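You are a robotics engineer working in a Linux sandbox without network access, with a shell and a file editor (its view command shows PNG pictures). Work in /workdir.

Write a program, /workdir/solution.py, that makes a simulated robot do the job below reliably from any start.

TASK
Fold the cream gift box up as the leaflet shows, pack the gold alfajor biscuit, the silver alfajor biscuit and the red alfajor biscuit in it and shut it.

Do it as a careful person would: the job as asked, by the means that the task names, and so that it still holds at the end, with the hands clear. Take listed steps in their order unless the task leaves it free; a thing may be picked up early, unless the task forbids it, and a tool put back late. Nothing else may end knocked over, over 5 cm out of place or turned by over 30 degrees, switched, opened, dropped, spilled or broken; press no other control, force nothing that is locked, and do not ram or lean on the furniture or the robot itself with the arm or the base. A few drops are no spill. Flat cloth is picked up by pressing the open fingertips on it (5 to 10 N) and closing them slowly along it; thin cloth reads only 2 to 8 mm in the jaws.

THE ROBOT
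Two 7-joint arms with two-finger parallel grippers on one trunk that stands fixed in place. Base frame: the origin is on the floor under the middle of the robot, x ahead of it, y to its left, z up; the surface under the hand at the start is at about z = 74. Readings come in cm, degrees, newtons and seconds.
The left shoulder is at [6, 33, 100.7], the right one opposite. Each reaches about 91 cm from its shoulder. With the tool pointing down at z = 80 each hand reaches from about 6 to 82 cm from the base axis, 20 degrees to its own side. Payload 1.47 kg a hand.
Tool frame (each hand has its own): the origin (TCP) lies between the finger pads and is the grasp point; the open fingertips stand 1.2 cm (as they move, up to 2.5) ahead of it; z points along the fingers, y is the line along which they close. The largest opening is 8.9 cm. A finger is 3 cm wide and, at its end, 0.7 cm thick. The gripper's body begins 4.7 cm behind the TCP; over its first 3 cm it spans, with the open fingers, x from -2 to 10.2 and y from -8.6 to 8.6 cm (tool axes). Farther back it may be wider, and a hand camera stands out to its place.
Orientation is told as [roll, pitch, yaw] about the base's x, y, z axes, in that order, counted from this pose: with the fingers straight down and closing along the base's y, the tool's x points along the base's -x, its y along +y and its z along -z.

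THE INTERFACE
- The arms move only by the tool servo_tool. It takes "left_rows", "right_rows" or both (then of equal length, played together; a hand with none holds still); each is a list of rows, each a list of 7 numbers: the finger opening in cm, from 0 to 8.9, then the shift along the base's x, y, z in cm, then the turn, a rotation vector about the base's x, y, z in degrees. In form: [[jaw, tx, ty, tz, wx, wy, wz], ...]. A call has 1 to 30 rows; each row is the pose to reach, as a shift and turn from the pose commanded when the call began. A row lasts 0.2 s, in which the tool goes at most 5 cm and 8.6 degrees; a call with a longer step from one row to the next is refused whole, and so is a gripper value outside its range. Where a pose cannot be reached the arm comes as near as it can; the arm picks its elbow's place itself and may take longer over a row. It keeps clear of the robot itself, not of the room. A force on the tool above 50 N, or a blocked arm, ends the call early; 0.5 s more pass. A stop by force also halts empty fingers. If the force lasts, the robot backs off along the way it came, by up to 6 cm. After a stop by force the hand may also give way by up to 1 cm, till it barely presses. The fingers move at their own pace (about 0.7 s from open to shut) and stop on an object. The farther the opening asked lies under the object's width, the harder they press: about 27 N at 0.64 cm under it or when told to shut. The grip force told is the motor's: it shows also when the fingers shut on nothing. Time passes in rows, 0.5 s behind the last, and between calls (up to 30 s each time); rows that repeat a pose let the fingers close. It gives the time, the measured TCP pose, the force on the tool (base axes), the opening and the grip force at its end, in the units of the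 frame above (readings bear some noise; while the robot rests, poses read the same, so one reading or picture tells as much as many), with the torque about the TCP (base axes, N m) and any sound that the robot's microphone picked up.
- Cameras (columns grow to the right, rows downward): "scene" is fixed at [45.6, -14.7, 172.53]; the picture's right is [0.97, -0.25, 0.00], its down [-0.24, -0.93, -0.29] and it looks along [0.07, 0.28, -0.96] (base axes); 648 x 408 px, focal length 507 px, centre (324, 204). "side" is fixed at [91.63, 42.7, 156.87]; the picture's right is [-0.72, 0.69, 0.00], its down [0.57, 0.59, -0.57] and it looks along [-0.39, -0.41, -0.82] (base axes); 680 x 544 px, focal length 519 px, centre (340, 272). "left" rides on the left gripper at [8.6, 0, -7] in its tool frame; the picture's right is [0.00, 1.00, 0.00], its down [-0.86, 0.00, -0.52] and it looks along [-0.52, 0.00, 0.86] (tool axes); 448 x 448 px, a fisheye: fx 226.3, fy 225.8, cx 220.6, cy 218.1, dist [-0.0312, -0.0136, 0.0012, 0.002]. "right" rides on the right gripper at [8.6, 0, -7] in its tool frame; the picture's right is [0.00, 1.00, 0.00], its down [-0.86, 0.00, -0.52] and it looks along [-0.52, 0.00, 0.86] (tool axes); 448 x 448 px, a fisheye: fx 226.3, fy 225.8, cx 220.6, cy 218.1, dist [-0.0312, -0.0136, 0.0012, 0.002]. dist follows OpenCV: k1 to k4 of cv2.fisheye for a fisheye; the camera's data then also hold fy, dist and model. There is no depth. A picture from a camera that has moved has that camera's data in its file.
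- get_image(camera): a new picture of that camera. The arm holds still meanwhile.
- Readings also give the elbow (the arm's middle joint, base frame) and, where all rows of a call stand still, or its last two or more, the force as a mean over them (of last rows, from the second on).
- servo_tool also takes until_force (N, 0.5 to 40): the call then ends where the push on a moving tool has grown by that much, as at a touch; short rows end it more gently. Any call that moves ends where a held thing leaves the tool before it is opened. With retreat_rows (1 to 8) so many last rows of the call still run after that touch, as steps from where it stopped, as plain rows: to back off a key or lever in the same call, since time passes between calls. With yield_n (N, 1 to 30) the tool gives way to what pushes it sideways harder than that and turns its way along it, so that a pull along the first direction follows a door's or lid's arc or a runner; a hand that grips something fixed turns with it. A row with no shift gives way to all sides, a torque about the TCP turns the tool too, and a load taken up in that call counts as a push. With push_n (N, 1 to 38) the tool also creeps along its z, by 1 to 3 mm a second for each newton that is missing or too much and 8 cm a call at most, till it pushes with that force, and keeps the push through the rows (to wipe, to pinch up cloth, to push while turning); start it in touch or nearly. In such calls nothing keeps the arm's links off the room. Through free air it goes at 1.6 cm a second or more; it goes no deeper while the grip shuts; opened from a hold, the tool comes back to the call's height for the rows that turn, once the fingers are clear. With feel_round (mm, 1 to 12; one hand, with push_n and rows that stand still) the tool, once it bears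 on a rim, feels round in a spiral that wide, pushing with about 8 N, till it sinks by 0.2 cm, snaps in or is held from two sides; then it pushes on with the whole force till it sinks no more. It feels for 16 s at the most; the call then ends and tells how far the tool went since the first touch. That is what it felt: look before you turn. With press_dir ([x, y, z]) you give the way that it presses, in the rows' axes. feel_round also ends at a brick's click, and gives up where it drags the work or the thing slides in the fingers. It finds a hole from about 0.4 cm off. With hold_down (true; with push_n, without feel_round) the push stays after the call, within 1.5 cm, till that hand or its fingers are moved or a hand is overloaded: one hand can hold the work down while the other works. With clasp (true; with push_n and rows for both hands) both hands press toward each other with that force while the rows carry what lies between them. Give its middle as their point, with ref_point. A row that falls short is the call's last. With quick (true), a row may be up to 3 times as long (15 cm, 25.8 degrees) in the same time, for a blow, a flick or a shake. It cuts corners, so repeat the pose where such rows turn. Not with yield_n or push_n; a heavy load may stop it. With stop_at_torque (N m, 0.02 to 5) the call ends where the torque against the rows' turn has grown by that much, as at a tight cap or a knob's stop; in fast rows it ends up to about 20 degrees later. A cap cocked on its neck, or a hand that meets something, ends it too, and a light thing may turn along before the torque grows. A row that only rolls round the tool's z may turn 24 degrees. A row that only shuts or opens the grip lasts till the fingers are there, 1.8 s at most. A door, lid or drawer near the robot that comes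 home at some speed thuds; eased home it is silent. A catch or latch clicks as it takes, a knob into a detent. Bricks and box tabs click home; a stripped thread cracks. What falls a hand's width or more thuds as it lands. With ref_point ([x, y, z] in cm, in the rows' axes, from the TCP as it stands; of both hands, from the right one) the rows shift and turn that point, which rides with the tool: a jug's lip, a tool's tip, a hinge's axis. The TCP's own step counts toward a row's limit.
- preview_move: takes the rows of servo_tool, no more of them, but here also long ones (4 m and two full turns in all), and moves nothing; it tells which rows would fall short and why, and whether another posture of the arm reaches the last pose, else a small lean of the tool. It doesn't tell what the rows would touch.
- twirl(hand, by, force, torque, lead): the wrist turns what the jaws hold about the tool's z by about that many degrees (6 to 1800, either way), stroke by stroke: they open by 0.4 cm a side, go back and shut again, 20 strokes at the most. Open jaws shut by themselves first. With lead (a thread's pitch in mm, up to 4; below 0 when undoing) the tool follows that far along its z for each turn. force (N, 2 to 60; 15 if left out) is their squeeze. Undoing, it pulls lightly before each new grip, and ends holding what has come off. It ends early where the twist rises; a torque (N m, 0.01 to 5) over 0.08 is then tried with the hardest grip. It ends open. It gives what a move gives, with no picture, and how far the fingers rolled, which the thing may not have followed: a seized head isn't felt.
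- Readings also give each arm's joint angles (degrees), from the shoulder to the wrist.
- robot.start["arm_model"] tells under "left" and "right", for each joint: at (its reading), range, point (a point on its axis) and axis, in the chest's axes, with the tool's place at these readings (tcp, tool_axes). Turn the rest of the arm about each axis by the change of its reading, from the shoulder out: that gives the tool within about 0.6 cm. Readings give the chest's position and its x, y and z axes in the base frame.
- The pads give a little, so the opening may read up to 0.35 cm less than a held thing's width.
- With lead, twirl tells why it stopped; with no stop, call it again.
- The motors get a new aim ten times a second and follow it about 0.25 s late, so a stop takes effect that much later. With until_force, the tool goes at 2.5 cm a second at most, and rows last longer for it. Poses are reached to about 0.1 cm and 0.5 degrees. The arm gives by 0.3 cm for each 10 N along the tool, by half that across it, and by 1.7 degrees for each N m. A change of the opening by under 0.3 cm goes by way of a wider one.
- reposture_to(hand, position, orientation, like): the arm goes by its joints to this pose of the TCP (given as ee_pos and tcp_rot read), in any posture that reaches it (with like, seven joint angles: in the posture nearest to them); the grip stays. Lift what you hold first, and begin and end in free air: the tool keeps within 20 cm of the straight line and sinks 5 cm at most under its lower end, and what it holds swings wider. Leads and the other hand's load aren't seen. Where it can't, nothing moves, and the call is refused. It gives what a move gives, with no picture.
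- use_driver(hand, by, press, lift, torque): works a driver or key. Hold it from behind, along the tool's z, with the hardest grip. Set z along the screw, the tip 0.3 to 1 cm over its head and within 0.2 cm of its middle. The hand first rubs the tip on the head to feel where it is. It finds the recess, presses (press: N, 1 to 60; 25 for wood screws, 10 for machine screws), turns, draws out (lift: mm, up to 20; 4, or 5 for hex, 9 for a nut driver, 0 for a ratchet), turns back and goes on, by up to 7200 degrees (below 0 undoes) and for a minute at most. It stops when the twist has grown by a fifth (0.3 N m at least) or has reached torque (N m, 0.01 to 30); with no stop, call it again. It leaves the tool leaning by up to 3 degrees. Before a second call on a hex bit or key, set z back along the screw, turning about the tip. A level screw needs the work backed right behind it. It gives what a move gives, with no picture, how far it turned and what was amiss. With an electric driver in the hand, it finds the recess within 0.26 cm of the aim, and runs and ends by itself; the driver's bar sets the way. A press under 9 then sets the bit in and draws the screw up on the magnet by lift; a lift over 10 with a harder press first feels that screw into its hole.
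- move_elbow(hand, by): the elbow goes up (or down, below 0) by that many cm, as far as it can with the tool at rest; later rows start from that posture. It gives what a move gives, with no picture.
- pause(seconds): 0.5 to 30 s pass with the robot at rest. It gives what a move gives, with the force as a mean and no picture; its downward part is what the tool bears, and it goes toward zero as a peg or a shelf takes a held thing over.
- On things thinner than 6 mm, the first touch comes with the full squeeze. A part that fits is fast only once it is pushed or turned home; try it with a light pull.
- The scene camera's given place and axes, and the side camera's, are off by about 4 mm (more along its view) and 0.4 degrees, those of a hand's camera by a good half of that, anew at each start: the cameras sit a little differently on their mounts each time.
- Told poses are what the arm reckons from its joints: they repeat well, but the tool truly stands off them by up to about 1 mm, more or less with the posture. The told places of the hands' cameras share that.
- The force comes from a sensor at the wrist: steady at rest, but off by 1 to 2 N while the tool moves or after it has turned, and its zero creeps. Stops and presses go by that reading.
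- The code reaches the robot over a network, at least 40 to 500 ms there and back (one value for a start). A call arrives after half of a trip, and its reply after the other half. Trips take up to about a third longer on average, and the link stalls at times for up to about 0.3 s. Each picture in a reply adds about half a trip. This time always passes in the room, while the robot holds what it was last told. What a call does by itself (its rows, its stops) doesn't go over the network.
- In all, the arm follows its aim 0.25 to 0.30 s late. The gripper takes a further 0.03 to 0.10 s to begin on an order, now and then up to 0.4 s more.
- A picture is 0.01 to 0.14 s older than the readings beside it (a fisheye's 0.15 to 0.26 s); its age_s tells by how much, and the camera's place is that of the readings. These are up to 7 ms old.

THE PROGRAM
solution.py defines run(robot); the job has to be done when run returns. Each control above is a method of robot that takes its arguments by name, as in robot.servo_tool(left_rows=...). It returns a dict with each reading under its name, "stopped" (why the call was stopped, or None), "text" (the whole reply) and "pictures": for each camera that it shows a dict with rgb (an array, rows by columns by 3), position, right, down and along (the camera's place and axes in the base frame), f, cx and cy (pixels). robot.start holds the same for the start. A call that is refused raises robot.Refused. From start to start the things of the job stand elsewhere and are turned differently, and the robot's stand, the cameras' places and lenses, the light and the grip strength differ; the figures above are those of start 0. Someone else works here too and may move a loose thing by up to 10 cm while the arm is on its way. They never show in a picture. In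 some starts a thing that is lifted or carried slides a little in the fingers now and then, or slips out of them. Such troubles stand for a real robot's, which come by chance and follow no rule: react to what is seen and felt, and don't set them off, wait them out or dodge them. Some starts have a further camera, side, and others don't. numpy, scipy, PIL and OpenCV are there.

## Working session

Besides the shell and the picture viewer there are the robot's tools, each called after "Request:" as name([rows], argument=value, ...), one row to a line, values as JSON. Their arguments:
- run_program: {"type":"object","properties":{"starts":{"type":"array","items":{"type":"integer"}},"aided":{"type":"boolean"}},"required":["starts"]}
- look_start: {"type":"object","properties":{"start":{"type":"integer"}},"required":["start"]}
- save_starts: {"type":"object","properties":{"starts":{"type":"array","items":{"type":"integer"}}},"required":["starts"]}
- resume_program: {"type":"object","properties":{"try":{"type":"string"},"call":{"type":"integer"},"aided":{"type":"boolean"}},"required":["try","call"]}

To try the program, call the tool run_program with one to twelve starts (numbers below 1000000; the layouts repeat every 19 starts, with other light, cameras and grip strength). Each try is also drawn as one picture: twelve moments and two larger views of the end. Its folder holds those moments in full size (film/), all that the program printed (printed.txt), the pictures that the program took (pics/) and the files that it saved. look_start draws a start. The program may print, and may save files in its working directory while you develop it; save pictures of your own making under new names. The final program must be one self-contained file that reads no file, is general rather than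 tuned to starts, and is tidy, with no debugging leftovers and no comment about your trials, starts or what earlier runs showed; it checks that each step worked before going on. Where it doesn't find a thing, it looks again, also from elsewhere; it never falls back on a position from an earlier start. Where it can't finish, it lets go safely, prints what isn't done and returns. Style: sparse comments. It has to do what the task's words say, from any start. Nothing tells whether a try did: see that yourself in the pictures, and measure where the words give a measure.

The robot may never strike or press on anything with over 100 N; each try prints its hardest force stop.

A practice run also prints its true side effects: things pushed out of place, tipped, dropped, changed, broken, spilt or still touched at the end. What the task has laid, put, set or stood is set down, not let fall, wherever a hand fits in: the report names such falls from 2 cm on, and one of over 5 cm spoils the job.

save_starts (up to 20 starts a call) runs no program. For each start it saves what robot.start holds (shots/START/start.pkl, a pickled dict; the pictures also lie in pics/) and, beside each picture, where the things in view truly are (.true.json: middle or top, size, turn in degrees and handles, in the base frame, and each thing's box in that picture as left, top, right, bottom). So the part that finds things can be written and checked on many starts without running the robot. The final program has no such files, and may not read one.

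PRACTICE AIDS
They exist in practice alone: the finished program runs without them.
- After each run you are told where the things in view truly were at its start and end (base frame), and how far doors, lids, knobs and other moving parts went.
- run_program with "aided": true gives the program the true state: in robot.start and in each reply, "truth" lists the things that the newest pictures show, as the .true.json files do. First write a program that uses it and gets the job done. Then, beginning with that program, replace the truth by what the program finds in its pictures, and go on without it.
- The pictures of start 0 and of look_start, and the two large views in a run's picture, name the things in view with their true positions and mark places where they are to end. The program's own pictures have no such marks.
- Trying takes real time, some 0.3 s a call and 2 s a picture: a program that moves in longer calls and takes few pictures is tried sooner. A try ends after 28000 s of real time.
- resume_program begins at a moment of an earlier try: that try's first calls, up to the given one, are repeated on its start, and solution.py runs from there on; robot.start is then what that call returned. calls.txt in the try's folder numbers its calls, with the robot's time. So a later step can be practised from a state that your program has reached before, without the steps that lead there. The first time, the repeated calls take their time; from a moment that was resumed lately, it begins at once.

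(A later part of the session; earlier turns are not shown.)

```bash
cd /workdir && cat src/e_pack.py src/f_job.py; cat dev.py; cat tools/dev.sh; cat build.sh
```

```text
class Packer:
    """Moves the biscuits, always low over the table."""

    def __init__(self, arms, eyes):
        self.arms, self.eyes = arms, eyes

    def others(self, colour):
        return np.array([p for c, p in self.eyes.biscuits.items() if c != colour])

    def clearance(self, pose, colour, walls):
        """The least gap round a hand that comes straight down to the pose."""
        half = pose.jaw / 2
        balls = vec(*[(x, s * (half + r), z, r) for x in (-1.2, 0, 1.2) for s in (1, -1) for z, r in ((0.3, 0.35), (3.5, 0.5))],
                    (0, half + 2.5, 7, 2), (0, -half - 2.5, 7, 2), (0, 0, 13, 5), (-9.5, 0, 9.5, 3))
        centres, radii, table = pose.tip + balls[:, :3] @ pose.rot.T, balls[:, 3], self.eyes.table
        gaps = [table.at(table.room, centres) - radii,
                np.linalg.norm((centres[:12, None] - self.others(colour))[..., :2], axis=-1).min(1) - RADIUS - radii[:12]]
        if len(walls):
            apart = centres[:, None] - walls
            apart[..., 2] = np.maximum(apart[..., 2], 0)
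            gaps.append(np.linalg.norm(apart, axis=-1).min(1) - radii)
        return min(gap.min() for gap in gaps)

    def plan(self, colour, goal):
        """The hand and its pose at the biscuit that leave the most room there and at the goal."""
        place = self.eyes.biscuits[colour]
        hand = "left" if place[1] + goal[1] > 0 else "right"
        outward = max((p - shoulder(hand) for p in (place, goal)), key=np.linalg.norm)
        tilt = np.degrees(np.arcsin(np.clip((np.linalg.norm(outward) - 68) / 24, 0, 0.8)))
        lean = turn(heading(bearing(outward) - 90), tilt)
        offset = heading(bearing(outward)) * min(0.7, tilt / 30) + UP * (0.35 + 1.35 * sin(tilt))
        walls = np.vstack([rim[1] for rim in self.eyes.box.rims()])
        walls = walls[walls[:, 2] > TABLE + 1]
        options = []
        for twist, jaw in itertools.product(range(-105, 106, 15), (8.0, 7.0, 6.3)):
            rot = lean @ turn(UP, 180 + wrap(self.eyes.box["angle"], 15) + twist * SIGN[hand])
            take, put = (Pose.at_tip(p + offset, rot, 5.2) for p in (place, goal))
            gap = min(self.clearance(take.with_jaw(jaw), colour, walls), jaw / 2 - RADIUS)
            gap += min(self.clearance(put.with_jaw(6.2), colour, walls), 1)
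            options.append((gap - (0.001 + tilt / 4000) * abs(twist) - 0.1 * (twist < 0), take.with_jaw(jaw)))
        return hand, max(options, key=lambda option: option[0])[1]

    def sight(self, hand, colour, near):
        """Looks for the biscuit below the hand, and farther afield if need be; True if it lies near that place."""
        self.arms.rest()
        if self.eyes.find_biscuit(colour, [self.eyes.view(hand)], near) is None:
            self.eyes.hunt(colour)
            return False
        return np.linalg.norm(self.eyes.biscuits[colour] - near) < 1.5

    def fetch(self, colour, goal, route):
        """One attempt to take the biscuit and set it down at the goal; route gives the way from where it lies."""
        arms, before = self.arms, self.eyes.biscuits[colour]
        hand, take = self.plan(colour, goal)
        arms.travel({hand: take.moved(UP * 7), OTHER[hand]: parked(OTHER[hand])}, 16)
        if not self.sight(hand, colour, before):
            return False
        place = self.eyes.biscuits[colour]
        take = take.moved(place - before)
        arms.go({hand: take.moved(UP * 5)})
        if not arms.move({hand: take}, 0.5, until_force=6):
            arms.grip(hand, HOLD)
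            held = take.with_jaw(HOLD)
            if arms.move({hand: [held.moved(p - place) for p in route(place)]}, 2, stop_on_loss=True) != "lost":
                down = arms.aim[hand].at_height(held.tip[2] + goal[2] - 2 * TABLE - 0.05)
                arms.move({hand: down}, 0.3, until_force=4)
            arms.grip(hand, 6.2)
        arms.go({hand: arms.aim[hand].at_height(7.7)}, 2)
        return self.sight(hand, colour, goal)

    def put_aside(self, colour, cost):
        """Moves a biscuit to the free spot of the table for which the map cost is lowest."""
        table = self.eyes.table
        for _ in range(7):
            place = self.eyes.biscuits[colour]
            stretch = np.linalg.norm(table.points - shoulder("left" if place[1] > 0 else "right"), axis=-1)
            apart = np.linalg.norm(table.points[:, :, None] - self.others(colour), axis=-1).min(-1)
            lack = sum(np.maximum(0, short) for short in (8 - table.inset, 14 - table.room, 11 - apart, stretch - 62,
                                                          38 - stretch, 10 - table.points[..., 1] * np.sign(place[1])))
            total = cost + 5 * lack + 0.2 * np.linalg.norm(table.points - place, axis=-1)
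            goal = vec(*table.points.reshape(-1, 3)[total.argmin(), :2], TABLE)

            def route(start):
                line = np.linspace(start, goal, 30)[:, None]
                lift = 2.5 if np.linalg.norm(line - self.others(colour), axis=-1).min() < 8 else 1.2
                return [start + UP * lift] * 2 + [goal + UP * lift]

            if self.fetch(colour, goal, route):
                return
        raise Failed("the %s biscuit could not be moved" % colour)

    def put_in(self, colour, y):
        """Lifts a biscuit just over the box's nearer side and sets it down at y."""
        box = self.eyes.box

        def route(start):
            if box.holds(start):
                return [start + UP * 2.8] * 2 + [box.point(0.3, y, 2.8)]
            s = np.sign(box.local(start)[1])
            return [start + UP * 2.5, start + UP * 2.5, box.point(0.3, 16 * s, 2.5), box.point(0.3, 14.5 * s, 4.95),
                    box.point(0.3, 13.5 * s, 4.95), box.point(0.3, 6.3 * s, 4.95), box.point(0.3, 6 * s, 4.95),
                    box.point(0.3, y, 2.8)]

        return self.fetch(colour, box.point(0.3, y, CARD), route)


class Job:
    def __init__(self, robot):
        self.arms = Arms(robot)
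        self.eyes = Eyes(self.arms)
        self.folder, self.packer = Folder(self.arms, self.eyes), Packer(self.arms, self.eyes)
        self.middle, self.packed = None, False

    def steps(self):
        return [("finding the things", self.find_things), ("laying the blank square", self.lay_square),
                ("folding the sides up", self.sides), ("turning the ears in", self.ears),
                ("folding and locking the front wall", self.front_wall), ("folding the back wall", self.back_wall),
                ("folding the lid's flap and wings", self.flap_and_wings), ("packing the biscuits", self.pack),
                ("shutting the lid", self.shut)]

    def until(self, done, action, *shapes, tries=4, **view):
        """Acts, then looks at the box, until done(box); shapes hold the angles that the action may leave."""
        trouble = "it does not stay as it should"
        for _ in range(tries):
            try:
                action()
            except Failed as why:
                trouble = why
                self.arms.let_go()
            if done(self.eyes.look(*shapes, **view)):
                return
        raise Failed(trouble)

    def make_room(self):
        """Takes biscuits out of the way of the blank as it slides and turns."""
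        eyes = self.eyes
        slid = [eyes.box.placed(p, eyes.box["angle"]) for p in np.linspace(eyes.box.middle, self.middle, 8)]
        gap = np.min([eyes.table.distance_to(b) for b in slid]
                     + [np.linalg.norm(eyes.table.points - self.middle, axis=-1) - 21.5], 0) - RADIUS
        eyes.find_biscuits(eyes.views)
        near = [c for c in COLOURS if eyes.table.at(gap, eyes.biscuits[c])[0] < 2.5 and not self.packed]
        for colour in near:
            self.packer.put_aside(colour, 5 * np.maximum(0, 7 - gap))
        if near:
            eyes.look()

    def bring(self, angle, on_back=False, shift=(0, 0)):
        """Gets the box to the working place, turned to the angle, standing on its base or lying on its back wall."""
        middle, fold = self.middle + vec(*shift, 0), self.eyes.box["back wall"] + self.eyes.box["tipped"]

        def there(box):
            return (abs(wrap(box["angle"] - angle)) < 7 and np.linalg.norm(box.middle - middle) < 2.5
                    and abs(box["tipped"] - fold * on_back) < 15)

        def move():
            self.make_room()
            if self.eyes.box["left side"] < 50:
                self.folder.slide_blank(middle)
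            else:
                self.folder.carry(middle, angle, fold * on_back)

        if not there(self.eyes.box):
            self.until(there, move, *({"tipped": a, "back wall": fold - a} for a in (0, fold) if fold > 15), tries=8)

    def fold(self, done, action, *shapes, place=(0,), **view):
        def attempt():
            self.make_room()
            self.bring(*place)
            action()

        self.until(done, attempt, *shapes, **view)

    def find_things(self):
        self.arms.take_posture()
        self.eyes.survey()
        table = self.eyes.table
        spots = grid((table.edge + 9, -6), (table.edge + 25, 7), 0.5, 0).reshape(-1, 3)
        cost = (abs(spots[:, 0] - max(54, table.edge + 12)) + 0.7 * abs(spots[:, 1] - 1)
                + 10 * np.maximum(0, 24 - table.at(table.room, spots)))
        self.middle = spots[cost.argmin()]

    def lay_square(self):
        self.eyes.look()
        self.bring(0)
        self.eyes.calibrate()

    def sides(self):
        for panel in ("left side", "right side"):
            self.fold(lambda box: box[panel] > 68, lambda: self.folder.fold_up(panel, 4.35, 140, -10), {panel: 82})

    def ears(self):
        for side in ("right", "left"):
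            panels = {end: "%s %s ear" % (side, end) for end in ("front", "back")}
            self.fold(lambda box: min(box[p] for p in panels.values()) > 55,
                      lambda: self.folder.ears(side, [e for e, p in panels.items() if self.eyes.box[p] <= 55]),
                      {side + " side": 80, **dict.fromkeys(panels.values(), 86)})

    def front_wall(self):
        def roll():
            crease = self.folder.crease("front wall")
            if self.eyes.box["wall top"] + self.eyes.box["inner wall"] < 35:
                crease = self.folder.raise_front()
            else:
                self.folder.hold(crease, -8, 20, crease.pose(4, 12, 20), 38)
            if self.eyes.box["front wall"] < 82:
                self.arms.clicks = 0
                self.folder.roll_in(crease)
            self.folder.seat_tabs(crease)

        square = dict.fromkeys(("front wall", "wall top", "inner wall", "left side", "right side"), 90)
        self.fold(lambda box: box["front wall"] > 82 and self.arms.clicks >= 2, roll,
                  square, {"front wall": 45, "wall top": 50, "inner wall": 25}, place=(90,))
        self.eyes.box.update({**square, "left front ear": 90, "right front ear": 90})
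        self.eyes.box, _ = refine(self.eyes.box, self.eyes.views, PLACE)

    def back_wall(self):
        self.fold(lambda box: box["tipped"] + box["back wall"] > 30, self.folder.raise_back,
                  {"tipped": 44, "back wall": 0}, {"tipped": 0, "back wall": 44}, place=(90,))

    def flap_and_wings(self):
        self.fold(lambda box: box["flap"] > 38, lambda: self.folder.fold_up("flap", 3.45, 100, -7, 32, 14),
                  {"flap": 54}, place=(90, True))
        nearer = min(0, max(52, self.eyes.table.edge + 4) - self.middle[0])
        for side in HANDS:
            peaks = itertools.count(152, 6)
            self.fold(lambda box: box[side + " wing"] > 88, lambda: self.folder.wing(side, next(peaks)),
                      {side + " wing": 95}, place=(0, True, (nearer, 0)))
        self.bring(0)

    def pack(self):
        eyes = self.eyes
        eyes.find_biscuits(eyes.views)
        right, between, left = sorted(COLOURS, key=lambda c: eyes.biscuits[c][1])
        slots = {between: 0, left: 5.8, right: -5.8}
        for _ in range(14):
            astray = [c for c, y in slots.items() if (abs(eyes.box.local(eyes.biscuits[c]) - (0.3, y)) > (1.1, 0.7)).any()]
            if not astray:
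                self.packed = True
                return
            colour = astray[0]
            x, y = eyes.box.local(eyes.biscuits[colour])
            if not eyes.box.holds(eyes.biscuits[colour]) and (abs(x) > 12 or abs(y) < 17):
                beside = eyes.box.point(0, 21 * np.sign(y))
                self.packer.put_aside(colour, np.linalg.norm(eyes.table.points - beside, axis=-1))
            self.packer.put_in(colour, slots[colour])
            eyes.look()
            eyes.find_biscuits(eyes.views)
        raise Failed("the %s biscuit does not lie in its place" % colour)

    def shut(self):
        def closed(box):
            return box["back wall"] > 74 and box["back wall"] + box["lid"] > 170

        self.fold(closed, self.folder.shut, {"back wall": 88, "lid": 92, "flap": 88}, {"back wall": 60, "lid": 45},
                  place=(90, False, (0, 6 - self.middle[1])), offset=(0, 27, 20))
        self.arms.let_go()


def run(robot):
    job = Job(robot)
    steps = job.steps()
    for i, (name, step) in enumerate(steps):
        try:
            step()
        except (Failed, robot.Refused) as why:
            job.arms.let_go()
            print("Stopped while %s: %s. Not done: %s." % (name, why, ", ".join(n for n, _ in steps[i:])))
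            return
    print("The box is folded, packed and shut.")
#!/bin/bash
# tools/dev.sh [last_step] [run_dir step]  -> dev build (log.txt, fit*.pkl, state*.pkl); with run_dir+step prints the call to resume from
cd /workdir; python3 - "$@" <<'P' > exp/cfg.py
import sys,zlib,base64,pickle
a=sys.argv[1:]
if a: print("DEV['last']=%s"%a[0])
if len(a)>2:
    d=open('runs/%s/state%s.pkl'%(a[1],a[2]),'rb').read(); print("DEV['state']=%r"%base64.b64encode(zlib.compress(d))); print('resume call',pickle.loads(d)['n'],file=sys.stderr)
P
./build.sh exp/cfg.py
#!/bin/bash
cd /workdir
if [ -n "$1" ]; then cat src/[a-z]_*.py src/dev.py $1 > solution.py; else cat src/[a-z]_*.py > solution.py; fi
python3 -m py_compile solution.py; datecat: dev.py: No such file or directory
```

```bash
cd /workdir && cat src/c_vision.py; cat src/dev.py; cat tools/sum.py; cat tools/L
```

```text
def warmth(rgb):
    return (rgb[..., 0] - rgb[..., 2]) / (rgb[..., 0] + rgb[..., 2] + 10)


def tone(rgb):
    """0 on the blue table and 1 on the card, in a colour-balanced picture."""
    return (warmth(rgb) + 0.19) / 0.33


def sample(image, pixels):
    pixels = np.float32(pixels)
    return cv2.remap(image, pixels[..., 0], pixels[..., 1], cv2.INTER_LINEAR)


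def grid(low, high, cell, height):
    x, y = np.meshgrid(np.arange(low[0], high[0], cell), np.arange(low[1], high[1], cell), indexing="ij")
    return np.stack([x, y, np.full_like(x, TABLE + height)], -1)


def paint(shape, outlines):
    mask = np.zeros(shape, np.uint8)
    for outline in outlines:
        cv2.fillPoly(mask, [np.int32(np.clip(outline, -5000, 5000) * 16)], 1, shift=4)
    return mask


class View:
    """One picture from a hand's camera, with the gripper masked out."""

    def __init__(self, picture, jaw, camera):
        self.lens, self.camera = picture, camera
        self.position = vec(*picture["position"])
        self.axes = np.array([picture[k] for k in ("right", "down", "along")], float)
        rgb = cv2.GaussianBlur(np.float32(picture["rgb"]), (0, 0), 0.8)
        centre = vec(picture["cx"], picture["cy"])
        half = vec((7 * jaw, 14), (18 + 11 * jaw, 14), (48 + 12 * jaw, 80), (160 + 6 * jaw, 118), (250, 250),
                   (0, 250), (0, 118), (7 * jaw, 118)) * picture["f"] / 226
        hidden = paint(rgb.shape[:2], [centre + half, centre + half * (-1, 1)])
        rows, columns = np.indices(rgb.shape[:2])
        self.valid = np.float32((np.hypot(columns - centre[0], rows - centre[1]) < picture["f"]) & (hidden == 0))
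        if camera.gains is None:
            lit = rgb[(self.valid > 0) & (rgb.sum(2) > 120)]
            table = np.median(lit[warmth(lit) < np.percentile(warmth(lit), 10) + 0.07], 0)
            camera.gains = vec(0.67, 0.85, 1.0) / table * table[1] / 0.85
        self.rgb = np.float32(rgb * camera.gains)
        self.tone = tone(self.rgb)
        self.card = np.clip(4 * (self.tone - 0.6), -1, 1) * self.valid

    def project(self, points, error=None):
        error = self.camera.error if error is None else error
        local = (points - self.position) @ (turn(error[3:], 1) @ self.axes).T - error[:3]
        radius = np.hypot(local[..., 0], local[..., 1]) + 1e-9
        angle = np.arctan2(radius, local[..., 2])
        bent = angle * (1 + sum(k * np.minimum(angle, 1.3) ** (2 * i + 2) for i, k in enumerate(self.lens["dist"])))
        return (local[..., :2] * (bent / radius)[..., None] * vec(self.lens["f"], self.lens["fy"])
                + vec(self.lens["cx"], self.lens["cy"]))

    def outlines(self, rims):
        return np.split(self.project(np.hstack(rims)), np.cumsum([r.shape[1] for r in rims])[:-1], 1)

    def keep_to(self, border):
        """Only what hides the table can be told to be card."""
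        self.card *= paint(self.card.shape, [self.project(border)])

    def overlap(self, rims):
        mask = paint(self.card.shape, [layer for outline in self.outlines(rims) for layer in outline[::2]])
        return float(self.card[mask > 0].sum())

    def edges(self, rims, reach):
        """Pairs points on the model's silhouette with the nearest step from card to table in the picture."""
        outlines = self.outlines(rims)
        mask = paint(np.multiply(self.card.shape, 4), [layer * 4 for outline in outlines for layer in outline])
        mask = cv2.morphologyEx(mask, cv2.MORPH_CLOSE, np.ones((7, 7), np.uint8))
        pixels = np.hstack(outlines).reshape(-1, 2)
        normals = np.hstack([np.roll(o, 1, 1) - np.roll(o, -1, 1) for o in outlines]).reshape(-1, 2)[:, ::-1] * (1, -1)
        normals /= np.linalg.norm(normals, axis=1, keepdims=True) + 1e-9
        ahead, behind = sample(mask, 4 * (pixels + vec(0.6, -0.6)[:, None, None] * normals)).astype(int)
        index = np.flatnonzero(ahead != behind)
        if len(index) == 0:
            return index, pixels[index], normals[index], np.zeros(0), 0
        pixels, normals = pixels[index], (normals * (behind - ahead)[:, None])[index]
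        steps = np.arange(-reach - 3, reach + 3.1, 0.25)
        lines = pixels[:, None] + steps[:, None] * normals[:, None]
        tones, valid = np.minimum(sample(self.tone, lines), 1.1), sample(self.valid, lines) > 0.99
        level = ndimage.gaussian_filter1d(sample(self.rgb[..., 0] - 0.95 * self.rgb[..., 2], lines), 2, axis=1)
        step = ((tones[:, :-24] > 0.7) & (tones[:, 24:] < 0.5) & valid[:, :-24] & valid[:, 24:]
                & (level[:, 11:-13] > 0) & (level[:, 13:-11] <= 0))
        nearest = np.argmin(np.where(step, abs(steps[12:-12]), 99), 1)
        found, offsets = step.any(1), steps[12:-12][nearest] - 0.7  # the card's colour bleeds outward
        expected = int((abs(sample(self.card, lines[:, -4:])).min(1) > 0).sum())
        return index[found], (pixels + offsets[:, None] * normals)[found], normals[found], offsets[found], expected


class Camera:
    """What is learnt about a camera: its colour cast and how it sits on its mount (cm and degrees)."""

    def __init__(self):
        self.gains, self.error = None, np.zeros(6)


def search(box, views, names):
    """Shifts and folds the model, in ever finer steps, until it covers the card best; also gives that score."""
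    def score(b):
        rims = b.rims()
        return sum(v.overlap(rims) for v in views) - 0.5 * sum(abs(b[n] - box[n]) for n in names)

    best, top = box, score(box)
    for size in (3, 1.5, 0.7, 0.3):
        for _ in range(8):
            before = top
            for name in names:
                for way in (size, -size):
                    other = best.changed([name], [best[name] + way * {"x": 1, "y": 1, "angle": 3}.get(name, 8)])
                    value = score(other) if name in PLACE or -5 <= other[name] <= 125 else top
                    if value > top:
                        best, top = other, value
            if top == before:
                break
    return best, top


def refine(box, views, names, cameras=()):
    """Fits the model's edges, and the mounts of the given cameras. Also returns the share of edges that agree."""
    first = np.array([box[n] for n in names] + [0.0] * 6 * len(cameras))
    spread = np.array([3.0 if n in PLACE else 10.0 for n in names] + [0.22] * 6 * len(cameras))
    for reach in (8, 4, 3):
        matches = [v.edges(box.rims(), reach) for v in views]

        def residuals(values):
            points = np.hstack(box.changed(names, values).rims()).reshape(-1, 3)
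            errors = dict(zip(cameras, values[len(names):].reshape(-1, 6)))
            gaps = np.hstack([((v.project(points[index], errors.get(v.camera)) - seen) * normals).sum(1)
                              for v, (index, seen, normals, _, _) in zip(views, matches)])
            return np.hstack([0.5 * np.sign(gaps) * np.sqrt(np.log1p(gaps ** 2)), (values - first) / spread])

        values = optimize.least_squares(residuals, np.hstack([[box[n] for n in names], *(c.error for c in cameras)]),
                                        x_scale=spread, max_nfev=12).x
        box = box.changed(names, values)
        for camera, error in zip(cameras, values[len(names):].reshape(-1, 6)):
            camera.error = error
    matches = [v.edges(box.rims(), 3) for v in views]
    return box, sum((abs(m[3]) < 2).sum() for m in matches) / max(150, sum(m[4] for m in matches))


def ring(cell, inner, outer, sector=None):
    n = int(outer / cell) + 1
    x, y = np.mgrid[-n:n + 1, -n:n + 1] * cell
    kernel = np.clip(np.minimum(outer - np.hypot(x, y), np.hypot(x, y) - inner) / cell + 0.5, 0, 1)
    if sector is not None:
        kernel *= abs(wrap(np.degrees(np.arctan2(y, x)) - sector)) < 35
    return np.float32(kernel / kernel.sum())


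def biscuit_score(view, colour, points, cell):
    """How much each point looks like the middle of the biscuit in foil of that colour; 1 at best."""
    def mean(image, *band):
        return cv2.filter2D(np.float32(image), -1, ring(cell, *band))

    def all_round(image, *band):
        sectors = np.sort([mean(image, *band, a) for a in range(0, 360, 45)], 0)
        return (sectors[0] + sectors.mean(0)) / 2

    pixels = view.project(points)
    rgb = sample(view.rgb, pixels)
    r, g, b = np.moveaxis(rgb, -1, 0)
    if colour == "silver":
        foil = np.clip((tone(rgb) - 0.25) / 0.25, 0, 1)
        score = 2 * all_round(foil, 1.9, 2.4) - 1 - mean(foil, -1, 1.5)
    else:
        foil = np.clip((tone(rgb) - 1.35) / 0.4, 0, 1)
        yellow = np.clip(((g - b) / (abs(r - b) + 5) - 0.25) / 0.2, 0, 1)
        score = all_round(foil * (yellow if colour == "gold" else 1 - yellow), 1.7, 2.6) - mean(foil, 2.7, 3.6)
    return score * (mean(sample(view.valid, pixels), -1, 3.0) > 0.98)


class Table:
    """A map of the table top from above: where it ends, and what stands on it."""

    CELL = 0.5

    def __init__(self, views):
        self.points = grid((15, -70), (115, 70), self.CELL, CARD / 2)
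        self.blue = np.zeros(self.points.shape[:2], bool)
        for view in views:
            pixels = view.project(self.points)
            self.blue |= (sample(view.tone, pixels) < 0.35) & (sample(view.valid, pixels) > 0.99)
        labels, count = ndimage.label(ndimage.binary_opening(self.blue, iterations=3))
        sizes = np.bincount(labels.ravel()) * (np.arange(count + 1) > 0)
        if sizes.max() * self.CELL ** 2 < 500:
            raise Failed("the table is not in sight")
        cells = np.argwhere(sizes[labels] > 0.25 * sizes.max())
        hull = cv2.convexHull(np.int32(cells))[:, 0]
        self.top = paint(self.blue.shape, [hull[:, ::-1]]) > 0
        self.border = np.insert(dotted(self.points[hull[:, 0], hull[:, 1], :2]), 2, TABLE, 1)
        self.edge = self.points[..., 0][self.top & (abs(self.points[..., 1]) < 10)].min()
        self.inset = ndimage.distance_transform_edt(self.top) * self.CELL
        self.room = np.full(self.blue.shape, 99.0)

    def cells(self, points):
        return (np.asarray(points)[..., :2] - self.points[0, 0, :2]) / self.CELL

    def at(self, field, points):
        return ndimage.map_coordinates(field, np.moveaxis(np.atleast_2d(self.cells(points)), -1, 0), order=1,
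                                       mode="nearest")

    def distance_to(self, box):
        covered = paint(self.blue.shape, [self.cells(rim[1])[:, ::-1] for rim in box.rims()])
        return ndimage.distance_transform_edt(covered == 0) * self.CELL

    def find_blank(self):
        evidence = np.float32(np.where(self.blue, -1, 1) * self.top)
        best = (-np.inf, None)
        for angle in range(-180, 180, 4):
            shape = paint((121, 121), [rim[1, :, 1::-1] / self.CELL + 60 for rim in Box(angle=angle).rims()])
            template = 3.0 * shape - 2.0 * ndimage.binary_dilation(shape, iterations=3)
            score = cv2.filter2D(evidence, -1, np.float32(template), borderType=cv2.BORDER_CONSTANT)
            if score.max() > best[0]:
                x, y, _ = self.points.reshape(-1, 3)[score.argmax()]
                best = (score.max(), Box(x=x, y=y, angle=angle))
        return best[1]

    def mark_obstacles(self, box, biscuits):
        other = ~self.blue & (self.top | (self.points[..., 0] > self.edge + 10)) & (self.distance_to(box) > 1)
        for place in biscuits:
            other &= np.linalg.norm((self.points - place)[..., :2], axis=-1) > RADIUS + 1.2
        self.room = ndimage.distance_transform_edt(~ndimage.binary_opening(other, iterations=3)) * self.CELL


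def viewpoint(target, offset, yaw=180):
    """The hand's pose that puts its camera at target + offset, with the target in view above the fingers."""
    rot = turn(UP, yaw)
    axis = np.cross(rot @ vec(sin(13), 0, -cos(13)), -offset / np.linalg.norm(offset))
    size = np.linalg.norm(axis) + 1e-9
    rot = turn(axis / size, np.degrees(np.arcsin(size))) @ rot
    return Pose(target + offset - rot @ vec(-8.6, 0, 7), rot, 0)


class Eyes:
    def __init__(self, arms):
        self.arms, self.cameras = arms, {h: Camera() for h in HANDS}
        self.table, self.box, self.biscuits, self.views = None, None, {}, []

    def view(self, hand):
        picture = self.arms.robot.get_image(camera=hand)["pictures"][hand]
        view = View(picture, self.arms.pose(hand).jaw, self.cameras[hand])
        if self.table:
            view.keep_to(self.table.border)
        return view

    def pair(self, target, offset, apart=0, twist=0):
        """A view from each hand; the right one mirrors the left one about the target."""
        self.arms.travel({h: viewpoint(target + vec(0, apart * s, 0), vec(*offset) * (1, s, 1), 180 + twist * s)
                          for h, s in SIGN.items()}, 16)
        self.arms.rest()
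        return [self.view(h) for h in HANDS]

    def survey(self):
        """Maps the table and finds the flat blank and the biscuits on it."""
        views = []
        for apart, twist in ((24, 0), (34, 45), (16, 80)):
            views += self.pair(vec(52, 0, TABLE), (0, 0, 36), apart, twist)
            views += self.pair(vec(80, 0, TABLE), (-22, 0, 40), apart)
            self.table = Table(views)
            for view in views:
                view.keep_to(self.table.border)
            self.box, agreement = refine(search(self.table.find_blank(), views[-4:], PLACE)[0], views[-4:], PLACE)
            if self.find_biscuits(views) == set(COLOURS) and agreement > 0.5:
                self.table.mark_obstacles(self.box, self.biscuits.values())
                return
        raise Failed("the blank and the three biscuits were not all found")

    def look(self, *shapes, offset=(0, 16, 31)):
        """Finds the box again, in its last shape or near one of the given ones, and measures their creases."""
        names = PLACE + tuple(dict.fromkeys(itertools.chain(*shapes)))
        for shift in ((0, 0, 0), (-8, 4, 5), (2, 6, 2)):
            self.views = self.pair(self.box.middle, np.add(offset, shift))
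            box, _ = max((search(Box({**self.box, **shape}), self.views, names) for shape in shapes + ({},)),
                         key=lambda found: found[1])
            box, agreement = refine(box, self.views, names)
            if agreement > 0.6:
                self.box = box
                return box
        raise Failed("the box is not in sight, or not in the shape it should have")

    def bare_share(self):
        """The share of the box's place in which the hands see the bare table from where they are."""
        inset = []
        for rim in self.box.rims():
            inward = rim[1].mean(0) - rim[1]
            inset.append(rim[1] + inward / np.maximum(1, np.linalg.norm(inward, axis=1, keepdims=True) / 1.2))
        card = np.hstack([sample(v.card, v.project(np.vstack(inset)[None])) for v in map(self.view, HANDS)])
        return (card < -0.99).sum() / max(100, (card != 0).sum())

    def calibrate(self):
        """Learns how the cameras sit from views of the flat blank with the hands turned in several ways."""
        middle = self.box.middle
        views = self.views + self.pair(middle, (-4, 21, 27), twist=100) + self.pair(middle, (4, 13, 25), twist=-35)
        self.box, _ = refine(self.box, views, PLACE, list(self.cameras.values()))

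    def find_biscuit(self, colour, views, near=None, least=0.4):
        points = grid((25, -60), (105, 60), 1 / 3, 1.4) if near is None else grid(near - 16, near + 16, 1 / 3, 1.4)
        # The table seen through a notch of the blank looks much like the silver biscuit's blue label.
        doubt = 0.3 * (self.table.at(self.table.distance_to(self.box), points) < 1.8) * ~self.box.holds(points)
        doubt += self.table.at(self.table.inset, points) < 1
        scores = [(biscuit_score(v, colour, points, 1 / 3) - doubt)[10:-10, 10:-10] for v in views]
        seen = [(v, points[10:-10, 10:-10].reshape(-1, 3)[s.argmax()]) for v, s in zip(views, scores)
                if s.max() > max(least, 0.75 * np.max(scores))]
        if not seen:
            return None
        view, place = min(seen, key=lambda pair: np.linalg.norm(pair[0].position - pair[1]))
        points = grid(place - 6, place + 6, 0.1, 1.8 if colour == "silver" else 1.0)
        score = biscuit_score(view, colour, points, 0.1)[35:-35, 35:-35]
        place = points[35:-35, 35:-35][score > score.max() - 0.06].mean(0)
        self.biscuits[colour] = vec(*place[:2], TABLE)
        return self.biscuits[colour]

    def find_biscuits(self, views):
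        return {c for c in COLOURS if self.find_biscuit(c, views, self.biscuits.get(c)) is not None}

    def hunt(self, colour):
        """Looks all over the table for a biscuit that is not where it should be."""
        views = []
        for x, offset, apart, least in ((56, (0, 0, 36), 22, 0.6), (78, (-20, 0, 40), 26, 0.6),
                                        (50, (0, 0, 32), 38, 0.5), (self.box["x"], (0, 14, 30), 0, 0.35)):
            views += self.pair(vec(x, 0, TABLE), offset, apart)
            if self.find_biscuit(colour, views, least=least) is not None:
                return
        raise Failed("the %s biscuit was not found" % colour)

import pickle, builtins
np.set_printoptions(precision=2,suppress=True,linewidth=200)
def print(*a):
    if str(a[0]).startswith(('Stopped','The box')): builtins.print(*a)
    open('log.txt','a').write(' '.join(map(str,a))+'\n')
class Spy:
    def __init__(s,robot):
        s._r=robot; s.start=robot.start; s.Refused=robot.Refused; s.seen={}; s.n=0; s._note(robot.start)
    def _note(s,r):
        s.seen={e['name'][15:] if e['name'].startswith('cream') else e['name']+str(i):e for i,e in enumerate(r.get('truth',[]))}
    def state(s):
        t=''
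        if '' in s.seen:
            b=s.seen['']; t+=' box%s %.0f/%.0f'%(b['centre'],wrap(b['yaw']+90),b['tilt'])
        for n,e in sorted(s.seen.items()):
            if 'now' in e and abs(e['now'])>1.5: t+=' %s=%.0f'%(''.join(x[0] for x in n.split()).upper(),e['now'])
        return t
    def __getattr__(s,name):
        def call(**kw):
            import sys
            r=getattr(s._r,name)(**kw); s._note(r); s.n+=1
            f=sys._getframe(1)
            while f.f_code.co_name in('move','go','travel','wait','grip') : f=f.f_back
            if 'left_ee_pos' in r and f.f_code.co_name!='rest':
                t='%d %.0fs %s'%(s.n,r['time_s'],f.f_code.co_name)
                for h in HANDS:
                    p=Pose(r[h+'_ee_pos'],Rotation.from_euler('xyz',r[h+'_tcp_rot'],degrees=True).as_matrix(),r[h+'_gripper_width'])
                    F=r[h+'_wrist_force']
                    if h+'_rows' in kw or kw.get('hand')==h: t+=' %s(%.1f %.1f %.2f w%.1f)'%(h[0].upper(),*(p.tip-UP*TABLE),p.jaw)
                    if np.linalg.norm(F)>1.2: t+=' F%s(%.0f %.0f %.0f)'%(h[0],*F)
                st=s.state(); old=getattr(s,'_st','').split() if '_st' in s.__dict__ else []
                box,_,rest=st.partition('/'); parts=[x for x in rest.split()[1:] if x not in old]
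                if st[:st.find('/')+3]!=s.__dict__.get('_st','')[:st.find('/')+3]: t+=box+'/'+(rest.split() or [''])[0]
                s._st=st
                print(t,*parts)
                extra=[l[:170] for l in r['text'].split('\n') if not l.startswith(('left_','right_','time_s','chest')) and 'joints allow' not in l]
                if extra: print('   !',extra)
            return r
        return call
_run,_look,_refine,_fb,_cal,_steps=run,Eyes.look,refine,Eyes.find_biscuit,Eyes.calibrate,Job.steps
DEV={}
def refine(box,views,names,cameras=()):
    b,q=_refine(box,views,names,cameras); r=DEV['r']; t=''
    if '' in r.seen:
        e=r.seen['']; a=e['yaw']+90; p=vec(*e['centre'])+heading(a)*5.65*(cos(e['tilt'])-1)
        t='err(%.2f %.2f %.1f)'%(b['x']-p[0],b['y']-p[1],wrap(b['angle']-a))
    tr=lambda n:'/%.0f'%r.seen[n]['now'] if n in r.seen else '/%.0f'%r.seen['']['tilt'] if n=='tipped' and '' in r.seen else ''
    print('== %d fit q%.2f'%(r.n,q),t,*['%s=%.1f%s'%(n,b[n],tr(n.replace('wing','lid wing').replace('flap','lid flap'))) for n in names],*[c.error for c in cameras])
    pickle.dump((dict(box),dict(b),names,q,r.seen,[(v.lens,v.camera.gains,v.camera.error) for v in views],DEV['job'].eyes.table.border),open('fit%03d.pkl'%r.n,'wb'))
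    return b,q
def fb(s,c,views,*a,**k):
    p=_fb(s,c,views,*a,**k); T=[vec(*e['centre']) for n,e in DEV['r'].seen.items() if n.startswith('alf')]
    print('  b',c,None if p is None else p[:2],*([min(((p-t)[:2] for t in T),key=np.linalg.norm)] if T and p is not None else []))
    return p
Eyes.find_biscuit=fb
Failed.__init__=lambda s,*a:print('## FAILED',*a)
def steps(job):
    DEV['job']=job; e=job.eyes; out=[]
    def wrapd(i,n,f):
        def g():
            print('## %d step %d %s'%(DEV['r'].n,i,n))
            if i: pickle.dump(dict(i=i,n=DEV['r'].n,box=dict(e.box),table=e.table.__dict__,biscuits=e.biscuits,middle=job.middle,cams={h:c.__dict__ for h,c in e.cameras.items()},aim={h:a.__dict__ for h,a in job.arms.aim.items()}),open('state%d.pkl'%i,'wb'))
            f()
        return n,g
    out=[wrapd(i,*s) for i,s in enumerate(_steps(job))][:DEV.get('last',99)+1]
    if 'state' in DEV:
        import zlib,base64
        S=pickle.loads(zlib.decompress(base64.b64decode(DEV['state']))); DEV['r'].n+=S['n']
        e.box=Box(S['box']); e.table=Table.__new__(Table); e.table.__dict__=S['table']; e.biscuits=S['biscuits']; job.middle=S['middle']
        for h in HANDS: e.cameras[h].__dict__=S['cams'][h]; job.arms.aim[h].__dict__=S['aim'][h]
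        e.views=[e.view(h) for h in HANDS]; out=out[S['i']:]
    return out
Job.steps=steps
def run(robot):
    DEV['r']=Spy(robot); _run(DEV['r'])
_bs=Eyes.bare_share
def bs(s):
    v=_bs(s); print('  bare %.3f'%v); return v
Eyes.bare_share=bs
_hunt=Eyes.hunt
def hunt(s,c):
    print('## hunt',c); _hunt(s,c)
Eyes.hunt=hunt
# tools/sum.py [run]: one compact line per start + anything unusual
import sys,glob,re,os,time
print(time.ctime()); n=sys.argv[1] if len(sys.argv)>1 else sorted(os.listdir('/workdir/runs'))[-1][:3]
for d in sorted(glob.glob('/workdir/runs/%s_*'%n)):
    L=open(d+'/log.txt').read().split('\n'); looks=[]; odd=[]; q=[]; bare=[]; err=[]; last=''; c=0
    for l in L:
        if l[:1].isdigit(): c=l.split()[0]
        if re.match(r'## \d+ step',l): looks.append(0)
        elif l.startswith('=='):
            looks[-1]+=1; q.append(float(l.split(' q')[1][:4])); last=l
            m=re.search(r'err\((\S+) (\S+)',l)
            if m and len(looks)>2: err.append((abs(float(m[1])),abs(float(m[2]))))
        elif l.startswith('  bare'): bare.append(float(l.split()[1]))
        elif l.startswith(('##','Stop')) or l.startswith('   !') and 'changed by as much' not in l and 'click, click' not in l: odd.append('    %s %s'%(c,l.strip()[:150]))
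    print(d.split('/')[-1],'looks',*looks,'qmin',min(q or [0]),'bare',sorted(bare)[-2:],'err',[max(e) for e in zip(*err)],re.sub(r'.*angle=\S+','',last),'DONE' if any(l.startswith('The box') for l in L) else 'NOT DONE')
    for o in odd[:8]: print(o)
#!/bin/bash
# tools/L run_dir from to
awk -v a=$2 -v b=$3 '/^[0-9]/{n=$1} n>=a && n<=b' /workdir/runs/$1/log.txt | grep -v '^  b.* None' | cut -c1-${4:-170}
```

```bash
cd /workdir && tools/L 037_start1 200 222; ls runs/037_start1; tail -20 runs/037_start1/calls.txt; cat runs/037_start1/printed.txt | cut -c1-600
```

```text
200 355s seat_tabs Fl(-1 1 16) R(54.1 -8.4 5.60 w0.0)
201 356s bear_down Fl(0 1 16) R(54.1 -8.3 4.52 w0.0) Fr(-4 -4 24) FW=91 IW=94 LFE=91 LS=89 RFE=91 RS=89 WT=85
   ! ['heard: click, click']
202 360s seat_tabs Fl(-0 1 16) Fr(-3 -3 23) IW=90 WT=89
203 363s pair L(47.7 11.4 21.17 w0.0) Fl(-0 -0 -2) R(47.8 -9.6 21.23 w0.0) box[54.2, -3.5, 74.2] 90/0 FW=89 LFE=90 RFE=90
== 206 fit q0.97 err(0.06 0.08 0.2) x=54.3 y=-3.4 angle=90.2 front wall=87.2/89 wall top=83.3/89 inner wall=90.0/90 left side=90.5/89 right side=89.9
== 206 fit q0.99 err(0.07 0.05 0.3) x=54.3 y=-3.5 angle=90.3
## 206 step 5 folding the back wall
  b red [77.63 38.51] [ 0.03 -0.19]
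207 368s approach L(54.1 4.4 1.50 w0.0) Fl(-0 -1 -2) R(54.3 -8.7 7.11 w4.0) RBE=83
  bare 0.000
211 372s bear_down L(54.3 4.5 0.65 w0.0) Fl(-4 2 19) box[54.2, -3.5, 74.1] 90/0
212 373s raise_back Fl(-4 2 19) R(54.3 -8.7 2.41 w4.0) LS=89 RS=89
213 375s raise_back Fl(-4 2 19) R(54.3 -8.8 2.40 w0.9) Fr(-2 -2 0) box[54.2, -3.5, 74.2] 90/0 FW=90 IW=91 WT=90
214 377s raise_back Fl(-4 2 18) R(54.3 -6.3 7.50 w0.9) Fr(-1 -3 0) box[54.2, -2.8, 77.0] 90/29 BW=28 IW=92 L=2 WT=89
   ! ['right hand out of reach, approached as far as the arm can: row 8 (row 8: joint 1 at its end (1 is at the shoulder); short by 0.8 cm and 4.0 degrees)']
## FAILED a move ended early (out of reach)
215 379s let_go L(54.3 4.5 0.77 w1.5) Fl(-1 -1 2) R(54.3 -6.2 7.46 w2.4) box[54.2, -3.2, 74.6] 90/5 BW=5 FW=89 WT=88
216 380s let_go L(54.0 5.3 0.67 w1.5) Fl(-0 -1 1) R(54.3 -6.2 7.66 w2.4) box[54.2, -3.2, 74.7] 90/5
   ! ['right hand out of reach, approached as far as the arm can: row 1 (row 1: joint 1 at its end (1 is at the shoulder); short by 1.1 cm and 0.0 degrees)']
217 381s let_go L(54.0 5.3 4.14 w1.5) Fl(-0 -1 -2) R(54.4 -6.4 9.07 w2.4) box[54.2, -3.2, 74.1] 90/0 BW=6
   ! ['right hand out of reach, approached as far as the arm can: row 1 (row 1: joint 1 at its end (1 is at the shoulder); short by 1.7 cm and 0.0 degrees)']
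218 382s pair L(54.0 5.3 4.25 w0.0) Fl(-0 -1 -2) R(54.4 -6.5 10.44 w0.0)
   ! ['right hand out of reach, approached as far as the arm can: row 1 (row 1: joint 1 at its end (1 is at the shoulder); short by 2.1 cm and 0.0 degrees)']
## FAILED a move ended early (out of reach)
219 384s let_go L(54.0 5.2 4.21 w1.5) Fl(-0 -1 -1) R(54.4 -6.5 10.38 w1.5)
220 385s let_go L(53.8 5.7 5.37 w1.5) Fl(-0 -1 -2) R(54.4 -6.5 10.61 w1.5)
   ! ['right hand out of reach, approached as far as the arm can: row 1 (row 1: joint 1 at its end (1 is at the shoulder); short by 1.1 cm and 0.0 degrees)']
221 386s let_go L(53.8 5.7 2.62 w1.5) Fl(-1 -1 -2) R(54.4 -6.7 11.61 w1.5)
   ! ['right hand out of reach, approached as far as the arm can: row 1 (row 1: joint 1 at its end (1 is at the shoulder); short by 2.1 cm and 0.0 degrees)']
Stopped while folding the back wall: a move ended early (out of reach). Not done: folding the back wall, folding the lid's flap and wings, packing the biscuits, shutting 
calls.txt
film
film.png
fit012.pkl
fit020.pkl
fit024.pkl
fit040.pkl
fit060.pkl
fit068.pkl
fit088.pkl
fit108.pkl
fit126.pkl
fit144.pkl
fit157.pkl
fit206.pkl
log.txt
pics
printed.txt
solution.py
state1.pkl
state2.pkl
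state3.pkl
state4.pkl
state5.pkl
202 359.9 s pause
203 363.0 s servo_tool
204 364.1 s pause
205 364.2 s get_image
206 364.4 s get_image
207 368.4 s servo_tool
208 369.6 s pause
209 369.6 s get_image
210 369.8 s get_image
211 371.5 s servo_tool
212 372.9 s servo_tool
213 374.6 s servo_tool
214 376.9 s servo_tool
215 379.2 s servo_tool
216 380.2 s servo_tool
217 381.0 s servo_tool
218 382.5 s servo_tool
219 383.9 s servo_tool
220 384.8 s servo_tool
221 385.7 s servo_tool
Stopped while folding the back wall: a move ended early (out of reach). Not done: folding the back wall, folding the lid's flap and wings, packing the biscuits, shutting the lid.
```

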